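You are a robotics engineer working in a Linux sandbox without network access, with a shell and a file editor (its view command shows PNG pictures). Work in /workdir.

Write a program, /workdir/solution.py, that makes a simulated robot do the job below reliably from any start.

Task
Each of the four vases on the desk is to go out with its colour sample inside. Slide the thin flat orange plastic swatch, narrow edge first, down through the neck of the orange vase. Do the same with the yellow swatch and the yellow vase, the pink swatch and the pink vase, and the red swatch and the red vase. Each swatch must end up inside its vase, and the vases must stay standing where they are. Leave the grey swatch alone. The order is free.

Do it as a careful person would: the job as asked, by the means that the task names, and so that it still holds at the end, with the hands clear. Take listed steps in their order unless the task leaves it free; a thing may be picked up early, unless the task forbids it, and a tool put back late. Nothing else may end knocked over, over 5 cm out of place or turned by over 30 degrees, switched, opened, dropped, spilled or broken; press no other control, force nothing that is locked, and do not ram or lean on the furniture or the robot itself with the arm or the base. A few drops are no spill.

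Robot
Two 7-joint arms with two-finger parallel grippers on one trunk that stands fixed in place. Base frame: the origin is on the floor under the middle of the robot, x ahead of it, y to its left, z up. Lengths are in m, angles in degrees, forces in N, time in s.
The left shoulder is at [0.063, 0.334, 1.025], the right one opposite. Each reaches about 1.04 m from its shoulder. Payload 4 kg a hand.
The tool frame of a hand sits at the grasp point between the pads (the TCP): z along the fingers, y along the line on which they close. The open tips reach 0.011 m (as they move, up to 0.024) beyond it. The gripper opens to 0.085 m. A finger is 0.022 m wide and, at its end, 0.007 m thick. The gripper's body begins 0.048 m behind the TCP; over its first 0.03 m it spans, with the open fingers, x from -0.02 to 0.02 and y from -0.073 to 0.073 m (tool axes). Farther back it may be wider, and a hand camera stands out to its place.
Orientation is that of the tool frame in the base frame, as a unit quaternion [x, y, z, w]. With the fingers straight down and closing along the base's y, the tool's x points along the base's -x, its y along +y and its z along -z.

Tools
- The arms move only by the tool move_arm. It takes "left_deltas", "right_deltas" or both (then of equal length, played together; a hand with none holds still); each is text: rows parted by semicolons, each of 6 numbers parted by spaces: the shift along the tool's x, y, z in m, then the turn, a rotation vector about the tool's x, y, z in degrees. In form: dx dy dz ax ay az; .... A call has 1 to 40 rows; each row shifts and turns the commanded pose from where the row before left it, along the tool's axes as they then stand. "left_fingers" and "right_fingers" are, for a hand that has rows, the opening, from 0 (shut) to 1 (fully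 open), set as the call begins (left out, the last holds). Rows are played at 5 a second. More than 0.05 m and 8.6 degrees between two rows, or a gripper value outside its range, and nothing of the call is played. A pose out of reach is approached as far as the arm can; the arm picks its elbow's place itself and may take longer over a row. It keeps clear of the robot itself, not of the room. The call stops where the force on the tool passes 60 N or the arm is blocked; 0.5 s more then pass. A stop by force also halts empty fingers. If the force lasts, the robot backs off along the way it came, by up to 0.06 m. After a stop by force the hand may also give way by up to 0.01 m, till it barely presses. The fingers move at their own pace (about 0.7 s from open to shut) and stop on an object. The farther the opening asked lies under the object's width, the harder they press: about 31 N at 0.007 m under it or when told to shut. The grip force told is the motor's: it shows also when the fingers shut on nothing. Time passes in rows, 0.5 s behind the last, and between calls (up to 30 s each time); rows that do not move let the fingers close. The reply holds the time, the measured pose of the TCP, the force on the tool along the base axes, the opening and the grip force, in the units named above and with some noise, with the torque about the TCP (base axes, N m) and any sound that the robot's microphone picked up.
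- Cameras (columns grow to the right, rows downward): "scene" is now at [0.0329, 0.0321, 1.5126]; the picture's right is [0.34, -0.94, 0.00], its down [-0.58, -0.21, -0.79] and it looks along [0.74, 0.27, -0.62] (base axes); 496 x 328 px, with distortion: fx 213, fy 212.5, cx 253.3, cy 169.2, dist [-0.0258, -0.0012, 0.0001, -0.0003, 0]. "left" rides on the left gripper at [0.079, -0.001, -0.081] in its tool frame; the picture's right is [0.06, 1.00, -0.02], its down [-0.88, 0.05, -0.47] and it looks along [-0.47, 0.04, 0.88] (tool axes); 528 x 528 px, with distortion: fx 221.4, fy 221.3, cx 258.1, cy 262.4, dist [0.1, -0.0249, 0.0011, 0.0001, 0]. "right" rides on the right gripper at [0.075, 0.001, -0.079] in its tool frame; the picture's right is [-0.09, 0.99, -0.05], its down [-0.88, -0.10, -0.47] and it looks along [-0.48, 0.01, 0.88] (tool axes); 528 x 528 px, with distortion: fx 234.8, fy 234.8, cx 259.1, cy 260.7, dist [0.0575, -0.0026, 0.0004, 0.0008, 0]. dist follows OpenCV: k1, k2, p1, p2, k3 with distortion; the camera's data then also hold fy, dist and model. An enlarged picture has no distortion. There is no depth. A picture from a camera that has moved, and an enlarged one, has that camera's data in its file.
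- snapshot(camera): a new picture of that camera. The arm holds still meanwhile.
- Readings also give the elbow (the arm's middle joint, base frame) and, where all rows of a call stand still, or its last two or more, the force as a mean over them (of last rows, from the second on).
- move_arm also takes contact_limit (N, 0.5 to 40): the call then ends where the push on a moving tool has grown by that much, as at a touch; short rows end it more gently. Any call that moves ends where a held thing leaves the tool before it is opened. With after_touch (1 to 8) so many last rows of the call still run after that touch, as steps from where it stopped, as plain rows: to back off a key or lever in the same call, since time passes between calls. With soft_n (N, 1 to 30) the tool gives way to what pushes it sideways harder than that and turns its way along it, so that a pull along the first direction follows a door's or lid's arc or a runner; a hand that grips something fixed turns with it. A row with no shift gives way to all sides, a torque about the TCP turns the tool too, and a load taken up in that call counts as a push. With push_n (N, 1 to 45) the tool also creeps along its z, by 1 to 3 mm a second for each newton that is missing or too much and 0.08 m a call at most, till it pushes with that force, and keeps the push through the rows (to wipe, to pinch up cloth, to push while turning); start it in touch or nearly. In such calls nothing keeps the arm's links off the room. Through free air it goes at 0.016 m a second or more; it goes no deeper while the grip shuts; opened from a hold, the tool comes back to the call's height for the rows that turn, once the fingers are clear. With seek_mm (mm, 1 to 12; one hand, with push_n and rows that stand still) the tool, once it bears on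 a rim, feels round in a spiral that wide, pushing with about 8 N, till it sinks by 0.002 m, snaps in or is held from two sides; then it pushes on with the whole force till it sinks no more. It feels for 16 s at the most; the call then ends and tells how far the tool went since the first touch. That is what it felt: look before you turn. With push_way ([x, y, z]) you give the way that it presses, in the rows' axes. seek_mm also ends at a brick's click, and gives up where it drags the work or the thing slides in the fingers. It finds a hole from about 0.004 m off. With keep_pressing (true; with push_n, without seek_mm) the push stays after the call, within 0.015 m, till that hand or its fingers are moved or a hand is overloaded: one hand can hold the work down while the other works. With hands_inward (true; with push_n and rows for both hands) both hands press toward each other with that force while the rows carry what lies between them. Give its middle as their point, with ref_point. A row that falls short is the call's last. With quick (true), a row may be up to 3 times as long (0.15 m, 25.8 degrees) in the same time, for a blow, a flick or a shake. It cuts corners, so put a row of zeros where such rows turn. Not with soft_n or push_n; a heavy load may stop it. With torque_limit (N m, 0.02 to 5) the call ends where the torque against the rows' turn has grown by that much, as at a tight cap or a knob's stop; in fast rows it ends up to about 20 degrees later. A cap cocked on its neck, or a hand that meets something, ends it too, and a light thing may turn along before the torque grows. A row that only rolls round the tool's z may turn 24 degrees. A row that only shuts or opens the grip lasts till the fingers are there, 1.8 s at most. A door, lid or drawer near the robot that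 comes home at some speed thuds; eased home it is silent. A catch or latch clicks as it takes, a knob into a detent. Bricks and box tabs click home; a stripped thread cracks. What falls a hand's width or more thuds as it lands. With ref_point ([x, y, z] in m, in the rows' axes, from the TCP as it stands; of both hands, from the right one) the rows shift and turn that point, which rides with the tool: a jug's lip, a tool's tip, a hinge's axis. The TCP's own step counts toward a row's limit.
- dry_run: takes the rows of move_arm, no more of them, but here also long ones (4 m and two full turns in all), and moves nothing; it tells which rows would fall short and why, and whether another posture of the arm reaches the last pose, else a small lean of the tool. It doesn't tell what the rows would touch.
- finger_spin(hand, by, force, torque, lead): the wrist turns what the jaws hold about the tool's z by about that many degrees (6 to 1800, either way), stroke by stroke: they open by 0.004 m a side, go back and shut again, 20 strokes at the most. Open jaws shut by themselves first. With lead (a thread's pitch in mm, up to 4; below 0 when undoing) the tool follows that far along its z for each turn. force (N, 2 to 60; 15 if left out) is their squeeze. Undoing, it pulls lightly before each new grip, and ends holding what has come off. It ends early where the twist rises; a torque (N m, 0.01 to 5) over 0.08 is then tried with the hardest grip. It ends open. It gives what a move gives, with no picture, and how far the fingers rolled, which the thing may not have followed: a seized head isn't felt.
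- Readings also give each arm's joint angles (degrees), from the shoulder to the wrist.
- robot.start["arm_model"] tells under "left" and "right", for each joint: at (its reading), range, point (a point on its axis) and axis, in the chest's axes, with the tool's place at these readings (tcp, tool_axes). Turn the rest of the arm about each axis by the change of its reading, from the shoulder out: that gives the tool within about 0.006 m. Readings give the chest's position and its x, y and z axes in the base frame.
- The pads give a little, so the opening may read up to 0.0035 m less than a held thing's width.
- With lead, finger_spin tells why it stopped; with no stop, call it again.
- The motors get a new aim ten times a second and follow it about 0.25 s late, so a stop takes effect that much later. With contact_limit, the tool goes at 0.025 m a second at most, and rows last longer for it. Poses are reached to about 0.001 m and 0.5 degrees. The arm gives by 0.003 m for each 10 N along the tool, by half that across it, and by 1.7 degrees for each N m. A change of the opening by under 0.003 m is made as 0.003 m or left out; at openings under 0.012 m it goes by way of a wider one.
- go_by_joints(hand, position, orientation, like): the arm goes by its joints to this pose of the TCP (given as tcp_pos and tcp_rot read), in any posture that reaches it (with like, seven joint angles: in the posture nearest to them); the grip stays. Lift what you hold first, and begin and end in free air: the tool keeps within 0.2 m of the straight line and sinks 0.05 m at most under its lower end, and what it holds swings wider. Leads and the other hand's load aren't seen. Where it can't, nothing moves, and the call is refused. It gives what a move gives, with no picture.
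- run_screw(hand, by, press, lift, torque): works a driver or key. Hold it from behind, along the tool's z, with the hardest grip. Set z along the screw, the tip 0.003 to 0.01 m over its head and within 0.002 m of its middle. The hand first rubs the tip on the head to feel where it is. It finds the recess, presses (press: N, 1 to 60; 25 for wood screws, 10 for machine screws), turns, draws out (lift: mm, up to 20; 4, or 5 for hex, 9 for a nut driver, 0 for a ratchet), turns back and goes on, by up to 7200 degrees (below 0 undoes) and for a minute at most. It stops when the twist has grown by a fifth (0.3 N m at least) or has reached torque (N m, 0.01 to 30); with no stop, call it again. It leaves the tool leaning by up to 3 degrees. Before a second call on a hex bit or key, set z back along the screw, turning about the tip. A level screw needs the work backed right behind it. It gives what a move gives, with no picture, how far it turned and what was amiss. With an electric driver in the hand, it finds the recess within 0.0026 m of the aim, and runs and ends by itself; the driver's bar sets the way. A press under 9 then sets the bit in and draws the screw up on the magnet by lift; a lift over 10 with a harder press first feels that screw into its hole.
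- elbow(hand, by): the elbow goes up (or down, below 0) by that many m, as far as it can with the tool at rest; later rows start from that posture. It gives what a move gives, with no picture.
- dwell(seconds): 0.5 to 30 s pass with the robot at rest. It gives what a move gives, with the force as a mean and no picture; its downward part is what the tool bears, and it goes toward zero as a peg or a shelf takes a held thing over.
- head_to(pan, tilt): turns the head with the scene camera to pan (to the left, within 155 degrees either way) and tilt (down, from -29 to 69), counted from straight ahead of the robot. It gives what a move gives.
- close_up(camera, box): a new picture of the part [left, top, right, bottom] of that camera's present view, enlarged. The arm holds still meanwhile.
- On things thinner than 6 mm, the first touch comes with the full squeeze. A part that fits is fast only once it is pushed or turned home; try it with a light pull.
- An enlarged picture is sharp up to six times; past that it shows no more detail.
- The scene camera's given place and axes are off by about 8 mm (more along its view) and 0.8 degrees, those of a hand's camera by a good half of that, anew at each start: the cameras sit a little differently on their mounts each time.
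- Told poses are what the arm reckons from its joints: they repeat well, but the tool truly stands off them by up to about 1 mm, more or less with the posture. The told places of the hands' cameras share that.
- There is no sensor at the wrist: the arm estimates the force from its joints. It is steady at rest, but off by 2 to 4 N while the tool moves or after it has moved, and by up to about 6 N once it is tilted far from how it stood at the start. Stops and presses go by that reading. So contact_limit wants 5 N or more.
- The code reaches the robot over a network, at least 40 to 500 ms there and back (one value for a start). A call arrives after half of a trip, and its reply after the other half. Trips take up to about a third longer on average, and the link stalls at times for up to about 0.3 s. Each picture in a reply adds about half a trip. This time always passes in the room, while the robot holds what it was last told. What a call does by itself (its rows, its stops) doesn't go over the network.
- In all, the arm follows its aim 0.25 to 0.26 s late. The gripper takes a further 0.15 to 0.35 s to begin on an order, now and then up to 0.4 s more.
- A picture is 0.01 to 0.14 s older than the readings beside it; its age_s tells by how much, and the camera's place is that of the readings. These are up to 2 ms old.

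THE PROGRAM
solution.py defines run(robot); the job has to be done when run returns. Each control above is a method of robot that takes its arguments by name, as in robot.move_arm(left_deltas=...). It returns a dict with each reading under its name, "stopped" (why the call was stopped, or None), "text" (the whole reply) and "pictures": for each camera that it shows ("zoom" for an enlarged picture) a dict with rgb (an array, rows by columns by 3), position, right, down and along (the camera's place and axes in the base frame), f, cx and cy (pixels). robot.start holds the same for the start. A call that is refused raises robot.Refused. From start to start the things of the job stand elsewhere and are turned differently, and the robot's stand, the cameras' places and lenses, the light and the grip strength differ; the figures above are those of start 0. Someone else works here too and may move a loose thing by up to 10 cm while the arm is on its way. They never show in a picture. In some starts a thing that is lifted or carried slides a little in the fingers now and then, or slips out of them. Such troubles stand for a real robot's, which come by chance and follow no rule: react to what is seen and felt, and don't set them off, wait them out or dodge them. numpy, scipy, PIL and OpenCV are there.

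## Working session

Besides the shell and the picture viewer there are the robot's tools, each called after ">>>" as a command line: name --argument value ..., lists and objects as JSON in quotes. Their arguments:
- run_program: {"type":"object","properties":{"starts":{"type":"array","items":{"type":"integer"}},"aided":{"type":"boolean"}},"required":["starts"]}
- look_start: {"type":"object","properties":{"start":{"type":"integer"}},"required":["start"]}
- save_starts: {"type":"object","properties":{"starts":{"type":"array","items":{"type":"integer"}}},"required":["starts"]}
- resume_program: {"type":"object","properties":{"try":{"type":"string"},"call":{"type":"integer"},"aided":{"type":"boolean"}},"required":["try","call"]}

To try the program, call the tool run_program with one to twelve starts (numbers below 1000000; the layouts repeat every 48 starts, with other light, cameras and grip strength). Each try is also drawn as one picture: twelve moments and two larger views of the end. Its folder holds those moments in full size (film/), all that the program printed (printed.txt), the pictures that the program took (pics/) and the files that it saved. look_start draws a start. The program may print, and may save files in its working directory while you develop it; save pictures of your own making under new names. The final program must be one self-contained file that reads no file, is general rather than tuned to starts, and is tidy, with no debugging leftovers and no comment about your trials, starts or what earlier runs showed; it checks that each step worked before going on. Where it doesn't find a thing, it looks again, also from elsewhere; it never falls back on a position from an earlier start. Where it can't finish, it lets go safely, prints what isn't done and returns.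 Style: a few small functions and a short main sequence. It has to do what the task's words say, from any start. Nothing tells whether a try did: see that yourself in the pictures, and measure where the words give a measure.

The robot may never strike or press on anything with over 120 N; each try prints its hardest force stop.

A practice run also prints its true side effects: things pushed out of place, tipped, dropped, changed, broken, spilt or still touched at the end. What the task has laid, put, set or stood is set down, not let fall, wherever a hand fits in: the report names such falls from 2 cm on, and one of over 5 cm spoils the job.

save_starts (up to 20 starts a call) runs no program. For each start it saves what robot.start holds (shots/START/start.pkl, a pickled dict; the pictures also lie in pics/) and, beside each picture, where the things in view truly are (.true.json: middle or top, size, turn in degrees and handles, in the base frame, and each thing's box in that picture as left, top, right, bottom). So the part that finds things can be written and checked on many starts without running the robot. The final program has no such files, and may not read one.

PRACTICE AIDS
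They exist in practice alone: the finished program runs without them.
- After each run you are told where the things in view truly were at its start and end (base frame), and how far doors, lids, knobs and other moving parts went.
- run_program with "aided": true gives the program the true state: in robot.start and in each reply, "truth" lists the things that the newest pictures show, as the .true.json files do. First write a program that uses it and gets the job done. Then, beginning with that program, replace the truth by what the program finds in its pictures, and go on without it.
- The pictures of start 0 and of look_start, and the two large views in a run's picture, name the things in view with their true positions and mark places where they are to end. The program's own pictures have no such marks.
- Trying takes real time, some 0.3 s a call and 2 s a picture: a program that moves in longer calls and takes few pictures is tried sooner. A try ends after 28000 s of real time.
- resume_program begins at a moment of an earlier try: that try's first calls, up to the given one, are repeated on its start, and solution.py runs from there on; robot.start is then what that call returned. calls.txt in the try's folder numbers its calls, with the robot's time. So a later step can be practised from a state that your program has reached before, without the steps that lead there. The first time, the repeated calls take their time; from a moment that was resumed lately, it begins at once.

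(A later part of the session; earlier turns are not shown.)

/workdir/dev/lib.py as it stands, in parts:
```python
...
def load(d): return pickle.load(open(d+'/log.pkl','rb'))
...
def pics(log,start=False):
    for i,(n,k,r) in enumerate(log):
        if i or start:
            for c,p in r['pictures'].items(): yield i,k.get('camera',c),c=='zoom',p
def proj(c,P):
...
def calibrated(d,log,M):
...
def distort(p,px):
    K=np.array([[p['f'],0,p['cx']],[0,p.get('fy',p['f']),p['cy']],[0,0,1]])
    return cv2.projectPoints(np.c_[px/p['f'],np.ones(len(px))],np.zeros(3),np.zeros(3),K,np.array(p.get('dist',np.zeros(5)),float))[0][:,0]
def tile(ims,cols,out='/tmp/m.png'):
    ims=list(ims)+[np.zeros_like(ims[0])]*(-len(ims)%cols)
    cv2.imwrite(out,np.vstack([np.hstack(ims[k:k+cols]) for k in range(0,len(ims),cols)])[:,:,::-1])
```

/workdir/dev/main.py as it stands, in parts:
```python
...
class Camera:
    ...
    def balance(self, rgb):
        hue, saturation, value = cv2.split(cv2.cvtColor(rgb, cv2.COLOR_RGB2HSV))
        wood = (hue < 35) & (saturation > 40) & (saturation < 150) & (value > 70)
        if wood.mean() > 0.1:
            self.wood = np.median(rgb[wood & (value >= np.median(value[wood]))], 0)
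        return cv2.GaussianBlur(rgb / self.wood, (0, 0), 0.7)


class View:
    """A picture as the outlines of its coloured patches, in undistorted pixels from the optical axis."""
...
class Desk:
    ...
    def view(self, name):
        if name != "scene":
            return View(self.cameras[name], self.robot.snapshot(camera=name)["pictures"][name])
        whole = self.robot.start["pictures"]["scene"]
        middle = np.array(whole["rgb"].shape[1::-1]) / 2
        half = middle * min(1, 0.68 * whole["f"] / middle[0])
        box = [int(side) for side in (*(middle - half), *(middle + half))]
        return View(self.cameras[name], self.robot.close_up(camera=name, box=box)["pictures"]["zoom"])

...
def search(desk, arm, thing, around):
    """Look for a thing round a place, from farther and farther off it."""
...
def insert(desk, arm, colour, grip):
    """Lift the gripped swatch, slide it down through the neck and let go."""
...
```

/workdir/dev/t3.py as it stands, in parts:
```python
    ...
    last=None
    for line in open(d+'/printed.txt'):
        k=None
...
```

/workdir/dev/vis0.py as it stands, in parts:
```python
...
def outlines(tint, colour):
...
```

View /tmp/m.png

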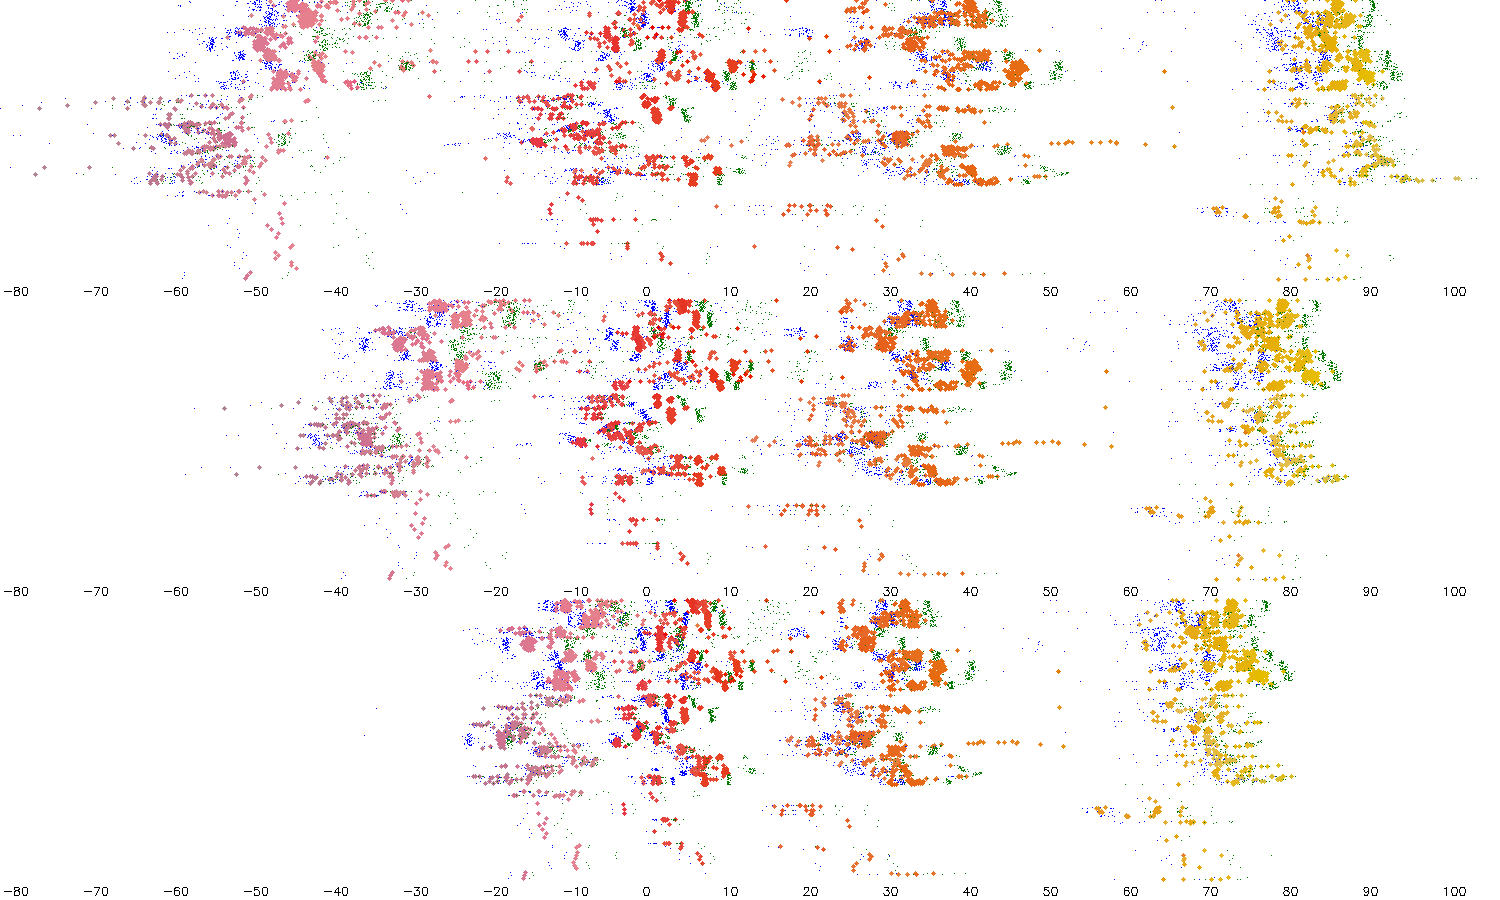

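```bash
cd /workdir && cat > dev/fails.py <<'E'
"""Shows the last hand picture before each printed message that matches."""
import sys,re; sys.path.insert(0,'dev')
from lib import *
import main as M
ims=[]
for d in sorted(glob.glob(f'runs/{sys.argv[1]}*')):
    hits=[];seen=set()
    for line in open(d+'/printed.txt'):
        m=re.match(r'  #(\d+)',line)
        if m: i=int(m[1])
        elif re.search(sys.argv[2],line) and line not in seen: hits.append((i,line.strip())); seen.add(line)
    if not hits: continue
    log=load(d); desk=calibrated(d,log,M)
    for i,line in hits:
        while log[i+1][0] in('snapshot','close_up'): i+=1
        while log[i][0]!='snapshot': i-=1
        h=log[i][1]['camera']; p=log[i][2]['pictures'][h]
        for j,cam,z,q in pics(log):
            if cam==h and i-25<j<i: desk.cameras[h].balance(q['rgb'])
        v=M.View(desk.cameras[h],p); im=p['rgb'].copy()
        for col,rgb in zip(M.COLOURS,((0,255,0),(0,255,255),(255,255,255),(0,0,255))):
            for o in v.outlines[col]:
                for q in distort(p,getattr(o,'pixels',o)): cv2.circle(im,tuple(np.round(q).astype(int)),0,rgb)
        cv2.putText(im,f"{d.split('start')[1]} #{i} {line[:44]}",(3,14),0,.5,(0,0,0),3); cv2.putText(im,f"{d.split('start')[1]} #{i} {line[:44]}",(3,14),0,.5,(255,255,255),1)
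        print(d,i,line[:80],desk.cameras[h].wood); ims.append(im[:440,40:488] if 0 else im[:450,:500])
tile(ims[:9],3)
E
OMP_NUM_THREADS=2 python3 dev/fails.py 009 "not where|moved|shifted|seen"
```

```text
runs/009_start0 89 REFUSED go_by_joints {'hand': 'left', 'position': [0.6650536184902263, 0.4742695 [201. 156. 128.]
runs/009_start0 89 REFUSED go_by_joints {'hand': 'left', 'position': [0.6676647297658995, 0.4809314 [201. 156. 128.]
runs/009_start0 89 REFUSED go_by_joints {'hand': 'left', 'position': [0.6645287340434505, 0.5016739 [201. 156. 128.]
runs/009_start0 89 REFUSED go_by_joints {'hand': 'left', 'position': [0.6676647297658995, 0.4809314 [201. 156. 128.]
runs/009_start0 89 REFUSED go_by_joints {'hand': 'left', 'position': [0.6645287340434505, 0.5016739 [201. 156. 128.]
runs/009_start0 89 REFUSED go_by_joints {'hand': 'left', 'position': [0.6600649697118751, 0.5072661 [201. 156. 128.]
runs/009_start0 105 orange: the swatch is not where it was [213. 164. 141.]
runs/009_start0 125 yellow: the swatch could not be shifted all the way [193. 148. 126.]
runs/009_start0 226 REFUSED go_by_joints {'hand': 'left', 'position': [0.6197177880947174, 0.4934613 [196. 151. 124.]
runs/009_start0 226 REFUSED go_by_joints {'hand': 'left', 'position': [0.6197177880947174, 0.4934613 [196. 151. 124.]
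runs/009_start0 226 REFUSED go_by_joints {'hand': 'left', 'position': [0.625496827292544, 0.47172665 [196. 151. 124.]
runs/009_start0 226 REFUSED go_by_joints {'hand': 'left', 'position': [0.6219749609702673, 0.4988811 [196. 151. 124.]
runs/009_start0 226 REFUSED go_by_joints {'hand': 'left', 'position': [0.6196954079333896, 0.4818197 [196. 151. 124.]
runs/009_start0 226 REFUSED go_by_joints {'hand': 'left', 'position': [0.6189402750050381, 0.4876420 [196. 151. 124.]
runs/009_start0 293 REFUSED go_by_joints {'hand': 'right', 'position': [0.5882124091699961, -0.00151 [205. 157. 133.]
runs/009_start0 293 REFUSED go_by_joints {'hand': 'right', 'position': [0.582196346479891, -0.000640 [205. 157. 133.]
runs/009_start0 293 REFUSED go_by_joints {'hand': 'right', 'position': [0.5882124091699961, -0.00151 [205. 157. 133.]
runs/009_start0 293 REFUSED go_by_joints {'hand': 'right', 'position': [0.582196346479891, -0.000640 [205. 157. 133.]
runs/009_start0 293 REFUSED go_by_joints {'hand': 'right', 'position': [0.5942507856086516, -0.00081 [205. 157. 133.]
runs/009_start0 293 REFUSED go_by_joints {'hand': 'right', 'position': [0.5942507856086516, -0.00081 [205. 157. 133.]
runs/009_start0 322 REFUSED go_by_joints {'hand': 'left', 'position': [0.6204164113703157, 0.3221224 [206. 161. 136.]
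runs/009_start0 322 REFUSED go_by_joints {'hand': 'left', 'position': [0.6204164113703157, 0.3221224 [206. 161. 136.]
runs/009_start0 322 REFUSED go_by_joints {'hand': 'left', 'position': [0.6170110920293235, 0.3177047 [206. 161. 136.]
runs/009_start0 322 REFUSED go_by_joints {'hand': 'left', 'position': [0.6170110920293235, 0.3177047 [206. 161. 136.]
runs/009_start0 322 REFUSED go_by_joints {'hand': 'left', 'position': [0.6248490817744181, 0.3255082 [206. 161. 136.]
runs/009_start0 322 REFUSED go_by_joints {'hand': 'left', 'position': [0.6248490817744181, 0.3255082 [206. 161. 136.]
runs/009_start0 350 REFUSED go_by_joints {'hand': 'left', 'position': [0.6190014178727853, 0.4945088 [202. 155. 129.]
runs/009_start0 350 REFUSED go_by_joints {'hand': 'left', 'position': [0.6190014178727853, 0.4945088 [202. 155. 129.]
runs/009_start0 350 REFUSED go_by_joints {'hand': 'left', 'position': [0.6252305586717961, 0.4728431 [202. 155. 129.]
runs/009_start0 350 REFUSED go_by_joints {'hand': 'left', 'position': [0.6211543979771207, 0.4999858 [202. 155. 129.]
runs/009_start0 350 REFUSED go_by_joints {'hand': 'left', 'position': [0.6192133397500277, 0.4828414 [202. 155. 129.]
runs/009_start0 350 REFUSED go_by_joints {'hand': 'left', 'position': [0.6192133397500277, 0.4828414 [202. 155. 129.]
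runs/009_start0 391 REFUSED go_by_joints {'hand': 'right', 'position': [0.5884254215831333, -0.00140 [207. 158. 135.]
runs/009_start0 391 REFUSED go_by_joints {'hand': 'right', 'position': [0.5824328582264735, -0.00058 [207. 158. 135.]
runs/009_start0 391 REFUSED go_by_joints {'hand': 'right', 'position': [0.5824328582264735, -0.00058 [207. 158. 135.]
runs/009_start0 391 REFUSED go_by_joints {'hand': 'right', 'position': [0.5944257822444079, -0.00064 [207. 158. 135.]
runs/009_start0 391 REFUSED go_by_joints {'hand': 'right', 'position': [0.5884254215831333, -0.00140 [207. 158. 135.]
runs/009_start0 391 REFUSED go_by_joints {'hand': 'right', 'position': [0.5768564754640058, 0.001760 [207. 158. 135.]
runs/009_start10 39 REFUSED go_by_joints {'hand': 'left', 'position': [0.6631375018860479, 0.1647641 [165. 157. 130.]
runs/009_start10 39 REFUSED go_by_joints {'hand': 'left', 'position': [0.6582514897703132, 0.1611311 [165. 157. 130.]
runs/009_start10 39 REFUSED go_by_joints {'hand': 'left', 'position': [0.6631375018860479, 0.1647641 [165. 157. 130.]
runs/009_start10 39 REFUSED go_by_joints {'hand': 'left', 'position': [0.6631375018860479, 0.1647641 [165. 157. 130.]
runs/009_start10 39 REFUSED go_by_joints {'hand': 'left', 'position': [0.6687972967454529, 0.1670086 [165. 157. 130.]
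runs/009_start10 39 REFUSED go_by_joints {'hand': 'left', 'position': [0.6520572847552301, 0.1507682 [165. 157. 130.]
runs/009_start10 122 REFUSED go_by_joints {'hand': 'right', 'position': [0.6545310088495603, -0.26945 [196. 185. 158.]
runs/009_start10 128 REFUSED go_by_joints {'hand': 'right', 'position': [0.6596727365180536, -0.32279 [193. 180. 151.]
runs/009_start10 128 REFUSED go_by_joints {'hand': 'right', 'position': [0.6501583566574218, -0.31728 [193. 180. 151.]
runs/009_start10 128 REFUSED go_by_joints {'hand': 'right', 'position': [0.6501583566574218, -0.31728 [193. 180. 151.]
runs/009_start10 143 orange: the swatch is not seen in the fingers [195. 181. 151.]
runs/009_start10 197 REFUSED go_by_joints {'hand': 'right', 'position': [0.5917144604373109, -0.08813 [201. 189. 162.]
runs/009_start10 197 REFUSED go_by_joints {'hand': 'right', 'position': [0.5907079766127021, -0.09403 [201. 189. 162.]
runs/009_start10 218 REFUSED go_by_joints {'hand': 'right', 'position': [0.8150002023302941, -0.26708 [190. 176. 146.]
runs/009_start10 218 REFUSED go_by_joints {'hand': 'right', 'position': [0.8150002023302941, -0.26708 [190. 176. 146.]
runs/009_start10 218 REFUSED go_by_joints {'hand': 'right', 'position': [0.8150002023302941, -0.26708 [190. 176. 146.]
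runs/009_start10 218 REFUSED go_by_joints {'hand': 'right', 'position': [0.8150002023302941, -0.26708 [190. 176. 146.]
runs/009_start10 237 pink: things have moved [176. 167. 137.]
runs/009_start10 324 REFUSED go_by_joints {'hand': 'right', 'position': [0.5917514441378872, -0.08715 [190. 179. 152.]
runs/009_start10 345 REFUSED go_by_joints {'hand': 'right', 'position': [0.8146633938961033, -0.26771 [192. 178. 147.]
runs/009_start10 345 REFUSED go_by_joints {'hand': 'right', 'position': [0.8146633938961033, -0.26771 [192. 178. 147.]
runs/009_start10 345 REFUSED go_by_joints {'hand': 'right', 'position': [0.8146633938961033, -0.26771 [192. 178. 147.]
runs/009_start10 345 REFUSED go_by_joints {'hand': 'right', 'position': [0.8146633938961033, -0.26771 [192. 178. 147.]
runs/009_start10 377 REFUSED go_by_joints {'hand': 'left', 'position': [0.6626246397097117, 0.1648711 [178. 169. 140.]
runs/009_start10 377 REFUSED go_by_joints {'hand': 'left', 'position': [0.6577685408613874, 0.1610608 [178. 169. 140.]
runs/009_start10 377 REFUSED go_by_joints {'hand': 'left', 'position': [0.6626246397097117, 0.1648711 [178. 169. 140.]
runs/009_start10 377 REFUSED go_by_joints {'hand': 'left', 'position': [0.6626246397097117, 0.1648711 [178. 169. 140.]
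runs/009_start10 377 REFUSED go_by_joints {'hand': 'left', 'position': [0.6683014384088557, 0.1672947 [178. 169. 140.]
runs/009_start10 377 REFUSED go_by_joints {'hand': 'left', 'position': [0.6517637011434085, 0.1503957 [178. 169. 140.]
runs/009_start10 471 REFUSED go_by_joints {'hand': 'right', 'position': [0.5919404853460615, -0.09004 [201. 189. 161.]
runs/009_start10 483 REFUSED go_by_joints {'hand': 'right', 'position': [0.5933652227916785, -0.08440 [212. 196. 164.]
runs/009_start10 492 REFUSED go_by_joints {'hand': 'right', 'position': [0.8147555898959027, -0.26740 [203. 188. 158.]
runs/009_start13 39 REFUSED go_by_joints {'hand': 'left', 'position': [0.6877028827622929, 0.1051023 [142. 128.  91.]
runs/009_start13 39 REFUSED go_by_joints {'hand': 'left', 'position': [0.6887517498828205, 0.1053862 [142. 128.  91.]
runs/009_start13 39 REFUSED go_by_joints {'hand': 'left', 'position': [0.6885271398994268, 0.1052129 [142. 128.  91.]
runs/009_start13 39 REFUSED go_by_joints {'hand': 'left', 'position': [0.6889238682369435, 0.1056116 [142. 128.  91.]
runs/009_start13 39 REFUSED go_by_joints {'hand': 'left', 'position': [0.6874405461299661, 0.1052102 [142. 128.  91.]
runs/009_start13 39 REFUSED go_by_joints {'hand': 'left', 'position': [0.6890317653804015, 0.1058740 [142. 128.  91.]
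runs/009_start13 67 REFUSED go_by_joints {'hand': 'left', 'position': [0.6737254910911417, 0.2476498 [151. 133.  94.]
runs/009_start13 88 REFUSED go_by_joints {'hand': 'left', 'position': [0.8190259971423528, 0.3134098 [139. 118.  81.]
runs/009_start13 88 REFUSED go_by_joints {'hand': 'left', 'position': [0.8190259971423528, 0.3134098 [139. 118.  81.]
runs/009_start13 117 REFUSED go_by_joints {'hand': 'right', 'position': [0.6176090939199683, -0.35421 [178. 133. 106.]
runs/009_start13 117 REFUSED go_by_joints {'hand': 'right', 'position': [0.6176090939199683, -0.35421 [178. 133. 106.]
runs/009_start13 117 REFUSED go_by_joints {'hand': 'right', 'position': [0.6117803880934731, -0.35856 [178. 133. 106.]
runs/009_start13 117 REFUSED go_by_joints {'hand': 'right', 'position': [0.6176090939199683, -0.35421 [178. 133. 106.]
runs/009_start13 117 REFUSED go_by_joints {'hand': 'right', 'position': [0.6169374603655343, -0.40244 [178. 133. 106.]
runs/009_start13 117 REFUSED go_by_joints {'hand': 'right', 'position': [0.6112320015926413, -0.39794 [178. 133. 106.]
runs/009_start13 188 REFUSED go_by_joints {'hand': 'left', 'position': [0.6846069715667746, 0.1045385 [144. 130.  92.]
runs/009_start13 188 REFUSED go_by_joints {'hand': 'left', 'position': [0.6847937032652864, 0.1024816 [144. 130.  92.]
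runs/009_start13 188 REFUSED go_by_joints {'hand': 'left', 'position': [0.6845431757762187, 0.1029590 [144. 130.  92.]
runs/009_start13 188 REFUSED go_by_joints {'hand': 'left', 'position': [0.6851592662131446, 0.1020852 [144. 130.  92.]
runs/009_start13 188 REFUSED go_by_joints {'hand': 'left', 'position': [0.6848951877125843, 0.1049942 [144. 130.  92.]
runs/009_start13 188 REFUSED go_by_joints {'hand': 'left', 'position': [0.6847937032652864, 0.1024816 [144. 130.  92.]
runs/009_start13 226 orange: the swatch is not where it was [139. 107.  99.]
runs/009_start13 248 REFUSED go_by_joints {'hand': 'left', 'position': [0.679007630746005, 0.09882579 [144. 127.  90.]
runs/009_start13 248 REFUSED go_by_joints {'hand': 'left', 'position': [0.6780080602503827, 0.1009253 [144. 127.  90.]
runs/009_start13 248 REFUSED go_by_joints {'hand': 'left', 'position': [0.6805165479806696, 0.0970564 [144. 127.  90.]
runs/009_start13 248 REFUSED go_by_joints {'hand': 'left', 'position': [0.6775859555712114, 0.1032120 [144. 127.  90.]
runs/009_start13 248 REFUSED go_by_joints {'hand': 'left', 'position': [0.679007630746005, 0.09882579 [144. 127.  90.]
runs/009_start13 248 REFUSED go_by_joints {'hand': 'left', 'position': [0.682431981738438, 0.09573799 [144. 127.  90.]
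runs/009_start13 298 REFUSED go_by_joints {'hand': 'right', 'position': [0.6153584364819062, -0.35272 [198. 148. 119.]
runs/009_start13 298 REFUSED go_by_joints {'hand': 'right', 'position': [0.6153584364819062, -0.35272 [198. 148. 119.]
runs/009_start13 298 REFUSED go_by_joints {'hand': 'right', 'position': [0.6153584364819062, -0.35272 [198. 148. 119.]
runs/009_start13 298 REFUSED go_by_joints {'hand': 'right', 'position': [0.6093504434563887, -0.35755 [198. 148. 119.]
runs/009_start13 298 REFUSED go_by_joints {'hand': 'right', 'position': [0.616516553040044, -0.403862 [198. 148. 119.]
runs/009_start13 298 REFUSED go_by_joints {'hand': 'right', 'position': [0.610296041666424, -0.399309 [198. 148. 119.]
runs/009_start18 65 REFUSED go_by_joints {'hand': 'left', 'position': [0.7281828305168301, 0.0996347 [206. 168. 134.]
runs/009_start18 65 REFUSED go_by_joints {'hand': 'left', 'position': [0.7345788004882633, 0.1227454 [206. 168. 134.]
runs/009_start18 65 REFUSED go_by_joints {'hand': 'left', 'position': [0.7345788004882633, 0.1227454 [206. 168. 134.]
runs/009_start18 65 REFUSED go_by_joints {'hand': 'left', 'position': [0.7307274438183127, 0.1178105 [206. 168. 134.]
runs/009_start18 65 REFUSED go_by_joints {'hand': 'left', 'position': [0.7274166461372912, 0.1058475 [206. 168. 134.]
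runs/009_start18 65 REFUSED go_by_joints {'hand': 'left', 'position': [0.7282845663471166, 0.1120470 [206. 168. 134.]
runs/009_start18 119 REFUSED go_by_joints {'hand': 'left', 'position': [0.7611906159218931, 0.2545614 [203. 163. 127.]
runs/009_start18 119 REFUSED go_by_joints {'hand': 'left', 'position': [0.7588348033033367, 0.2740487 [203. 163. 127.]
runs/009_start18 119 REFUSED go_by_joints {'hand': 'left', 'position': [0.7586941666731296, 0.2607737 [203. 163. 127.]
runs/009_start18 119 REFUSED go_by_joints {'hand': 'left', 'position': [0.7611906159218931, 0.2545614 [203. 163. 127.]
runs/009_start18 119 REFUSED go_by_joints {'hand': 'left', 'position': [0.7611906159218931, 0.2545614 [203. 163. 127.]
runs/009_start18 119 REFUSED go_by_joints {'hand': 'left', 'position': [0.7611906159218931, 0.2545614 [203. 163. 127.]
runs/009_start18 139 orange: the swatch is not where it was [193. 171. 140.]
runs/009_start18 151 yellow: the swatch is not where it was [199. 176. 145.]
runs/009_start18 173 REFUSED go_by_joints {'hand': 'left', 'position': [0.7283174578145056, 0.0997589 [199. 162. 130.]
runs/009_start18 173 REFUSED go_by_joints {'hand': 'left', 'position': [0.7347536498470614, 0.1226909 [199. 162. 130.]
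runs/009_start18 173 REFUSED go_by_joints {'hand': 'left', 'position': [0.7347536498470614, 0.1226909 [199. 162. 130.]
runs/009_start18 173 REFUSED go_by_joints {'hand': 'left', 'position': [0.7309104422329421, 0.1178031 [199. 162. 130.]
runs/009_start18 173 REFUSED go_by_joints {'hand': 'left', 'position': [0.727578824081017, 0.10593268 [199. 162. 130.]
runs/009_start18 173 REFUSED go_by_joints {'hand': 'left', 'position': [0.7284632427780395, 0.1120872 [199. 162. 130.]
runs/009_start18 192 red: things have moved [190. 150. 118.]
runs/009_start18 252 REFUSED go_by_joints {'hand': 'right', 'position': [0.7450183220194045, -0.14922 [194. 172. 143.]
runs/009_start18 252 REFUSED go_by_joints {'hand': 'right', 'position': [0.7408146094927942, -0.14444 [194. 172. 143.]
runs/009_start18 252 REFUSED go_by_joints {'hand': 'right', 'position': [0.7408146094927942, -0.14444 [194. 172. 143.]
runs/009_start18 252 REFUSED go_by_joints {'hand': 'right', 'position': [0.7392065631929894, -0.12008 [194. 172. 143.]
runs/009_start18 252 REFUSED go_by_joints {'hand': 'right', 'position': [0.7408146094927942, -0.14444 [194. 172. 143.]
< truncated lines 131-228 >
...475237354, 0.3175302 [178. 148. 125.]
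runs/009_start28 259 REFUSED go_by_joints {'hand': 'left', 'position': [0.7400118475237354, 0.3175302 [178. 148. 125.]
runs/009_start28 259 REFUSED go_by_joints {'hand': 'left', 'position': [0.7403922500767093, 0.3000538 [178. 148. 125.]
runs/009_start28 259 REFUSED go_by_joints {'hand': 'left', 'position': [0.7434850557937825, 0.2949564 [178. 148. 125.]
runs/009_start28 259 REFUSED go_by_joints {'hand': 'left', 'position': [0.7434850557937825, 0.2949564 [178. 148. 125.]
runs/009_start28 288 REFUSED go_by_joints {'hand': 'right', 'position': [0.6926640744728811, -0.44230 [184. 154. 128.]
runs/009_start28 288 REFUSED go_by_joints {'hand': 'right', 'position': [0.6889655636216608, -0.43740 [184. 154. 128.]
runs/009_start28 288 REFUSED go_by_joints {'hand': 'right', 'position': [0.6889655636216608, -0.43740 [184. 154. 128.]
runs/009_start28 288 REFUSED go_by_joints {'hand': 'right', 'position': [0.6926640744728811, -0.44230 [184. 154. 128.]
runs/009_start28 288 REFUSED go_by_joints {'hand': 'right', 'position': [0.6866613446030184, -0.43170 [184. 154. 128.]
runs/009_start28 288 REFUSED go_by_joints {'hand': 'right', 'position': [0.6891526294564527, -0.41388 [184. 154. 128.]
runs/009_start28 342 REFUSED go_by_joints {'hand': 'right', 'position': [0.6446133241680022, -0.16838 [202. 171. 144.]
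runs/009_start28 342 REFUSED go_by_joints {'hand': 'right', 'position': [0.6357698203331115, -0.13715 [202. 171. 144.]
runs/009_start28 342 REFUSED go_by_joints {'hand': 'right', 'position': [0.6335559553315852, -0.14272 [202. 171. 144.]
runs/009_start28 342 REFUSED go_by_joints {'hand': 'right', 'position': [0.6357698203331115, -0.13715 [202. 171. 144.]
runs/009_start28 342 REFUSED go_by_joints {'hand': 'right', 'position': [0.6398092568626856, -0.16480 [202. 171. 144.]
runs/009_start28 342 REFUSED go_by_joints {'hand': 'right', 'position': [0.6398092568626856, -0.16480 [202. 171. 144.]
runs/009_start28 371 REFUSED go_by_joints {'hand': 'left', 'position': [0.6526617026313438, 0.0976574 [199. 170. 151.]
runs/009_start28 371 REFUSED go_by_joints {'hand': 'left', 'position': [0.6755898504644422, 0.1407698 [199. 170. 151.]
runs/009_start28 371 REFUSED go_by_joints {'hand': 'left', 'position': [0.6608641018696005, 0.1013945 [199. 170. 151.]
runs/009_start28 371 REFUSED go_by_joints {'hand': 'left', 'position': [0.6755898504644422, 0.1407698 [199. 170. 151.]
runs/009_start28 371 REFUSED go_by_joints {'hand': 'left', 'position': [0.6770767506824321, 0.1318796 [199. 170. 151.]
runs/009_start28 371 REFUSED go_by_joints {'hand': 'left', 'position': [0.6437715403651266, 0.0961705 [199. 170. 151.]
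runs/009_start28 399 REFUSED go_by_joints {'hand': 'left', 'position': [0.7423010256080478, 0.3177934 [159. 132. 111.]
runs/009_start28 399 REFUSED go_by_joints {'hand': 'left', 'position': [0.7444016619348082, 0.2970705 [159. 132. 111.]
runs/009_start28 399 REFUSED go_by_joints {'hand': 'left', 'position': [0.7423010256080478, 0.3177934 [159. 132. 111.]
runs/009_start28 399 REFUSED go_by_joints {'hand': 'left', 'position': [0.7418247961641872, 0.3018586 [159. 132. 111.]
runs/009_start28 399 REFUSED go_by_joints {'hand': 'left', 'position': [0.7444016619348082, 0.2970705 [159. 132. 111.]
runs/009_start28 399 REFUSED go_by_joints {'hand': 'left', 'position': [0.7407374267877875, 0.3125856 [159. 132. 111.]
runs/009_start28 428 REFUSED go_by_joints {'hand': 'right', 'position': [0.6922358053014992, -0.44366 [200. 168. 139.]
runs/009_start28 428 REFUSED go_by_joints {'hand': 'right', 'position': [0.6882104485544285, -0.43868 [200. 168. 139.]
runs/009_start28 428 REFUSED go_by_joints {'hand': 'right', 'position': [0.6882104485544285, -0.43868 [200. 168. 139.]
runs/009_start28 428 REFUSED go_by_joints {'hand': 'right', 'position': [0.6856104586734669, -0.43283 [200. 168. 139.]
runs/009_start28 428 REFUSED go_by_joints {'hand': 'right', 'position': [0.6922358053014992, -0.44366 [200. 168. 139.]
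runs/009_start28 428 REFUSED go_by_joints {'hand': 'right', 'position': [0.6846130206723157, -0.42651 [200. 168. 139.]
runs/009_start28 456 REFUSED go_by_joints {'hand': 'right', 'position': [0.6448587510899697, -0.16864 [191. 162. 136.]
runs/009_start28 456 REFUSED go_by_joints {'hand': 'right', 'position': [0.6355134268902902, -0.13740 [191. 162. 136.]
runs/009_start28 456 REFUSED go_by_joints {'hand': 'right', 'position': [0.633371819445059, -0.143028 [191. 162. 136.]
runs/009_start28 456 REFUSED go_by_joints {'hand': 'right', 'position': [0.6355134268902902, -0.13740 [191. 162. 136.]
runs/009_start28 456 REFUSED go_by_joints {'hand': 'right', 'position': [0.6399799615590391, -0.16511 [191. 162. 136.]
runs/009_start28 456 REFUSED go_by_joints {'hand': 'right', 'position': [0.6399799615590391, -0.16511 [191. 162. 136.]
runs/009_start3 39 REFUSED go_by_joints {'hand': 'left', 'position': [0.7242584814388233, 0.2574090 [171. 155. 118.]
runs/009_start3 39 REFUSED go_by_joints {'hand': 'left', 'position': [0.7220337964036299, 0.2757167 [171. 155. 118.]
runs/009_start3 39 REFUSED go_by_joints {'hand': 'left', 'position': [0.7244988694005353, 0.2815039 [171. 155. 118.]
runs/009_start3 39 REFUSED go_by_joints {'hand': 'left', 'position': [0.7211505638021313, 0.2694887 [171. 155. 118.]
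runs/009_start3 39 REFUSED go_by_joints {'hand': 'left', 'position': [0.72803783222615, 0.252380612 [171. 155. 118.]
runs/009_start3 39 REFUSED go_by_joints {'hand': 'left', 'position': [0.7219093624382209, 0.2632443 [171. 155. 118.]
runs/009_start3 93 REFUSED go_by_joints {'hand': 'left', 'position': [0.727326058456308, 0.42153397 [156. 138. 103.]
runs/009_start3 93 REFUSED go_by_joints {'hand': 'left', 'position': [0.7211078114705936, 0.4465586 [156. 138. 103.]
runs/009_start3 93 REFUSED go_by_joints {'hand': 'left', 'position': [0.7208642624249789, 0.4332132 [156. 138. 103.]
runs/009_start3 93 REFUSED go_by_joints {'hand': 'left', 'position': [0.7233263587553657, 0.4269482 [156. 138. 103.]
runs/009_start3 93 REFUSED go_by_joints {'hand': 'left', 'position': [0.7201075572612571, 0.4399019 [156. 138. 103.]
runs/009_start3 93 REFUSED go_by_joints {'hand': 'left', 'position': [0.727326058456308, 0.42153397 [156. 138. 103.]
runs/009_start3 118 REFUSED go_by_joints {'hand': 'right', 'position': [0.7156156424326372, -0.21960 [219. 173. 137.]
runs/009_start3 118 REFUSED go_by_joints {'hand': 'right', 'position': [0.7114688406329653, -0.22546 [219. 173. 137.]
runs/009_start3 118 REFUSED go_by_joints {'hand': 'right', 'position': [0.7211370962948257, -0.21502 [219. 173. 137.]
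runs/009_start3 118 REFUSED go_by_joints {'hand': 'right', 'position': [0.7156156424326372, -0.21960 [219. 173. 137.]
runs/009_start3 118 REFUSED go_by_joints {'hand': 'right', 'position': [0.7211370962948257, -0.21502 [219. 173. 137.]
runs/009_start3 118 REFUSED go_by_joints {'hand': 'right', 'position': [0.7114688406329653, -0.22546 [219. 173. 137.]
runs/009_start3 146 REFUSED go_by_joints {'hand': 'right', 'position': [0.6254282275156455, -0.05985 [198. 155. 121.]
runs/009_start3 146 REFUSED go_by_joints {'hand': 'right', 'position': [0.63268875444525, -0.0588501 [198. 155. 121.]
runs/009_start3 146 REFUSED go_by_joints {'hand': 'right', 'position': [0.6181559886080249, -0.05893 [198. 155. 121.]
runs/009_start3 146 REFUSED go_by_joints {'hand': 'right', 'position': [0.6181559886080249, -0.05893 [198. 155. 121.]
runs/009_start3 146 REFUSED go_by_joints {'hand': 'right', 'position': [0.6113676287859996, -0.05617 [198. 155. 121.]
runs/009_start3 146 REFUSED go_by_joints {'hand': 'right', 'position': [0.6254282275156455, -0.05985 [198. 155. 121.]
runs/009_start3 175 REFUSED go_by_joints {'hand': 'left', 'position': [0.7234643759872308, 0.2574791 [164. 148. 113.]
runs/009_start3 175 REFUSED go_by_joints {'hand': 'left', 'position': [0.7241625190302571, 0.2822267 [164. 148. 113.]
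runs/009_start3 175 REFUSED go_by_joints {'hand': 'left', 'position': [0.7215218423195663, 0.2763278 [164. 148. 113.]
runs/009_start3 175 REFUSED go_by_joints {'hand': 'left', 'position': [0.7204978948290672, 0.2699464 [164. 148. 113.]
runs/009_start3 175 REFUSED go_by_joints {'hand': 'left', 'position': [0.7211604568880842, 0.2635175 [164. 148. 113.]
runs/009_start3 175 REFUSED go_by_joints {'hand': 'left', 'position': [0.7211604568880842, 0.2635175 [164. 148. 113.]
runs/009_start3 222 REFUSED go_by_joints {'hand': 'right', 'position': [0.715571648240348, -0.218548 [196. 155. 123.]
runs/009_start3 222 REFUSED go_by_joints {'hand': 'right', 'position': [0.7112671605864217, -0.22450 [196. 155. 123.]
runs/009_start3 222 REFUSED go_by_joints {'hand': 'right', 'position': [0.715571648240348, -0.218548 [196. 155. 123.]
runs/009_start3 222 REFUSED go_by_joints {'hand': 'right', 'position': [0.7112671605864217, -0.22450 [196. 155. 123.]
runs/009_start3 222 REFUSED go_by_joints {'hand': 'right', 'position': [0.7212706748174537, -0.21391 [196. 155. 123.]
runs/009_start3 222 REFUSED go_by_joints {'hand': 'right', 'position': [0.7086505555757877, -0.23136 [196. 155. 123.]
runs/009_start3 250 REFUSED go_by_joints {'hand': 'right', 'position': [0.6258909665128692, -0.05811 [210. 165. 129.]
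runs/009_start3 250 REFUSED go_by_joints {'hand': 'right', 'position': [0.619052050148153, -0.057382 [210. 165. 129.]
runs/009_start3 250 REFUSED go_by_joints {'hand': 'right', 'position': [0.619052050148153, -0.057382 [210. 165. 129.]
runs/009_start3 250 REFUSED go_by_joints {'hand': 'right', 'position': [0.6326866360016209, -0.05705 [210. 165. 129.]
runs/009_start3 250 REFUSED go_by_joints {'hand': 'right', 'position': [0.6126359477558839, -0.05490 [210. 165. 129.]
runs/009_start3 250 REFUSED go_by_joints {'hand': 'right', 'position': [0.6126359477558839, -0.05490 [210. 165. 129.]
runs/009_start3 279 REFUSED go_by_joints {'hand': 'left', 'position': [0.7237080615657161, 0.2568458 [160. 145. 111.]
runs/009_start3 279 REFUSED go_by_joints {'hand': 'left', 'position': [0.7212463768379032, 0.2757077 [160. 145. 111.]
runs/009_start3 279 REFUSED go_by_joints {'hand': 'left', 'position': [0.7237359489820833, 0.2816990 [160. 145. 111.]
runs/009_start3 279 REFUSED go_by_joints {'hand': 'left', 'position': [0.720392306431262, 0.26927622 [160. 145. 111.]
runs/009_start3 279 REFUSED go_by_joints {'hand': 'left', 'position': [0.7212319412489541, 0.2628427 [160. 145. 111.]
runs/009_start3 279 REFUSED go_by_joints {'hand': 'left', 'position': [0.7276519238739428, 0.2516941 [160. 145. 111.]
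runs/009_start3 379 REFUSED go_by_joints {'hand': 'right', 'position': [0.7146112787912193, -0.21788 [204. 162. 128.]
runs/009_start3 379 REFUSED go_by_joints {'hand': 'right', 'position': [0.7100913551766724, -0.22412 [204. 162. 128.]
runs/009_start3 379 REFUSED go_by_joints {'hand': 'right', 'position': [0.7146112787912193, -0.21788 [204. 162. 128.]
runs/009_start3 379 REFUSED go_by_joints {'hand': 'right', 'position': [0.7100913551766724, -0.22412 [204. 162. 128.]
runs/009_start3 379 REFUSED go_by_joints {'hand': 'right', 'position': [0.7077681828201576, -0.24660 [204. 162. 128.]
runs/009_start3 379 REFUSED go_by_joints {'hand': 'right', 'position': [0.7073414988744249, -0.23132 [204. 162. 128.]
runs/009_start8 39 REFUSED go_by_joints {'hand': 'left', 'position': [0.6346220879168429, 0.1425731 [191. 150. 111.]
runs/009_start8 39 REFUSED go_by_joints {'hand': 'left', 'position': [0.6332909690595121, 0.1433591 [191. 150. 111.]
runs/009_start8 39 REFUSED go_by_joints {'hand': 'left', 'position': [0.6322086240623204, 0.1444628 [191. 150. 111.]
runs/009_start8 39 REFUSED go_by_joints {'hand': 'left', 'position': [0.6361112670839636, 0.1421585 [191. 150. 111.]
runs/009_start8 39 REFUSED go_by_joints {'hand': 'left', 'position': [0.6314930469769373, 0.1503409 [191. 150. 111.]
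runs/009_start8 39 REFUSED go_by_joints {'hand': 'left', 'position': [0.6346220879168429, 0.1425731 [191. 150. 111.]
runs/009_start8 58 red: the swatch is not where it was [187. 145. 105.]
runs/009_start8 80 REFUSED go_by_joints {'hand': 'right', 'position': [0.6583275073881136, -0.41526 [188. 160. 125.]
runs/009_start8 80 REFUSED go_by_joints {'hand': 'right', 'position': [0.6556951273806786, -0.40910 [188. 160. 125.]
runs/009_start8 80 REFUSED go_by_joints {'hand': 'right', 'position': [0.6556951273806786, -0.40910 [188. 160. 125.]
runs/009_start8 107 yellow: things have moved [180. 154. 120.]
runs/009_start8 129 REFUSED go_by_joints {'hand': 'left', 'position': [0.6319112348450971, 0.1405689 [196. 154. 114.]
runs/009_start8 129 REFUSED go_by_joints {'hand': 'left', 'position': [0.6301537506248879, 0.1421247 [196. 154. 114.]
runs/009_start8 129 REFUSED go_by_joints {'hand': 'left', 'position': [0.6288588365166387, 0.1440825 [196. 154. 114.]
runs/009_start8 129 REFUSED go_by_joints {'hand': 'left', 'position': [0.6340115195320394, 0.1395209 [196. 154. 114.]
runs/009_start8 129 REFUSED go_by_joints {'hand': 'left', 'position': [0.6319112348450971, 0.1405689 [196. 154. 114.]
runs/009_start8 129 REFUSED go_by_joints {'hand': 'left', 'position': [0.6301537506248879, 0.1421247 [196. 154. 114.]
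runs/009_start8 196 REFUSED go_by_joints {'hand': 'right', 'position': [0.6261565235262789, -0.18302 [193. 164. 128.]
runs/009_start8 196 REFUSED go_by_joints {'hand': 'right', 'position': [0.6323002814354587, -0.18554 [193. 164. 128.]
runs/009_start8 196 REFUSED go_by_joints {'hand': 'right', 'position': [0.6323002814354587, -0.18554 [193. 164. 128.]
runs/009_start8 196 REFUSED go_by_joints {'hand': 'right', 'position': [0.6261565235262789, -0.18302 [193. 164. 128.]
runs/009_start8 196 REFUSED go_by_joints {'hand': 'right', 'position': [0.6388856355872797, -0.18638 [193. 164. 128.]
runs/009_start8 196 REFUSED go_by_joints {'hand': 'right', 'position': [0.620873048808211, -0.179006 [193. 164. 128.]
runs/009_start8 225 REFUSED go_by_joints {'hand': 'left', 'position': [0.6334621499149921, 0.1418031 [200. 157. 116.]
runs/009_start8 225 REFUSED go_by_joints {'hand': 'left', 'position': [0.6319712563450691, 0.1429155 [200. 157. 116.]
runs/009_start8 225 REFUSED go_by_joints {'hand': 'left', 'position': [0.6308190728758463, 0.1443759 [200. 157. 116.]
runs/009_start8 225 REFUSED go_by_joints {'hand': 'left', 'position': [0.6351901516526429, 0.1411145 [200. 157. 116.]
runs/009_start8 225 REFUSED go_by_joints {'hand': 'left', 'position': [0.6334621499149921, 0.1418031 [200. 157. 116.]
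runs/009_start8 225 REFUSED go_by_joints {'hand': 'left', 'position': [0.6319712563450691, 0.1429155 [200. 157. 116.]
runs/009_start8 266 REFUSED go_by_joints {'hand': 'right', 'position': [0.6329416666106179, -0.18481 [191. 163. 126.]
runs/009_start8 266 REFUSED go_by_joints {'hand': 'right', 'position': [0.6269629247916414, -0.18249 [191. 163. 126.]
runs/009_start8 266 REFUSED go_by_joints {'hand': 'right', 'position': [0.6269629247916414, -0.18249 [191. 163. 126.]
runs/009_start8 266 REFUSED go_by_joints {'hand': 'right', 'position': [0.6393182953324876, -0.18551 [191. 163. 126.]
```

View /tmp/m.png

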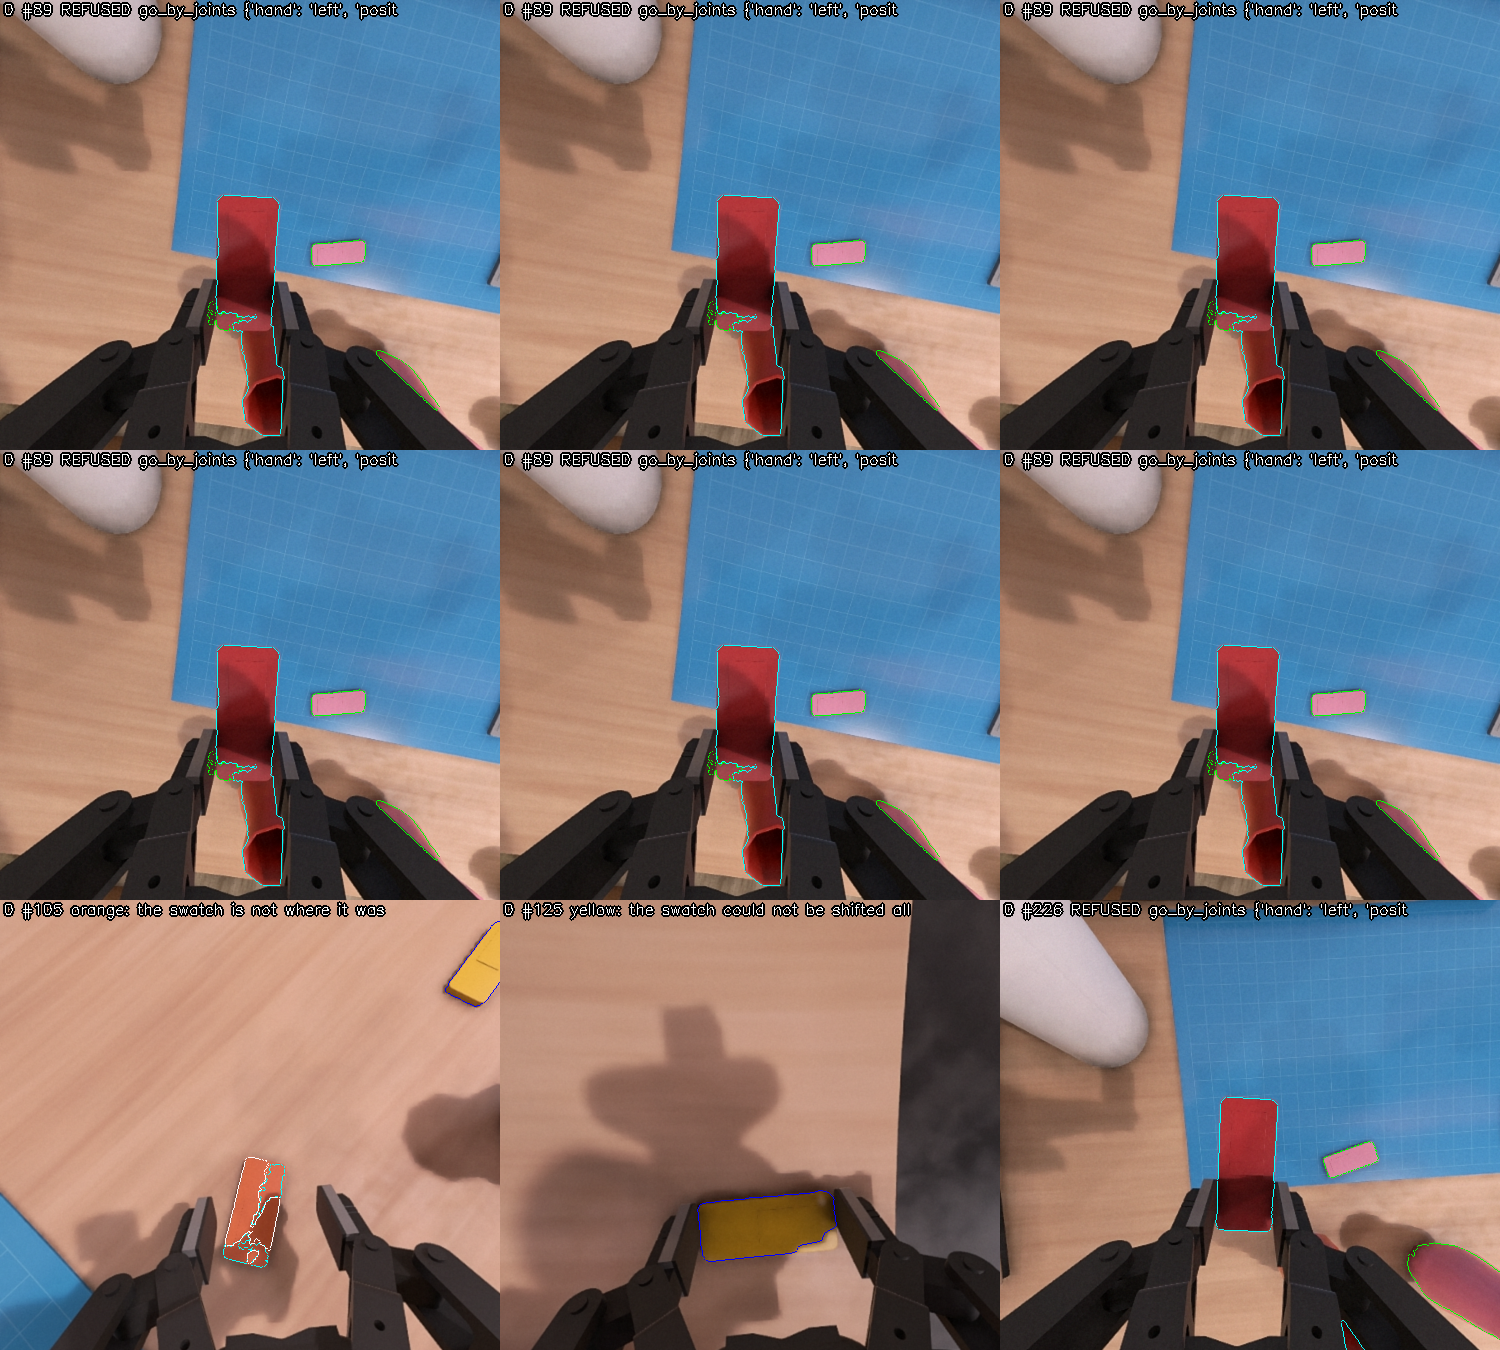

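```bash
cd /workdir && sed -i "s/elif re.search(sys.argv\[2\],line) and line not in seen/elif re.search(sys.argv[2],line) and line not in seen and 'REFUSED' not in line/; s/print(d,i,line\[:80\],desk.cameras\[h\].wood); ims.append(im\[:440,40:488\] if 0 else im\[:450,:500\])/ims.append(cv2.resize(im[:450,:500],None,fx=.75,fy=.75,interpolation=cv2.INTER_AREA))/; s/tile(ims\[:9\],3)/print(len(ims)); tile(ims[int(sys.argv[3]) if len(sys.argv)>3 else 0:][:12],4)/" dev/fails.py && OMP_NUM_THREADS=2 python3 dev/fails.py 009 "not where|moved|shifted|seen" 2 | head -5
```

```text
12
```

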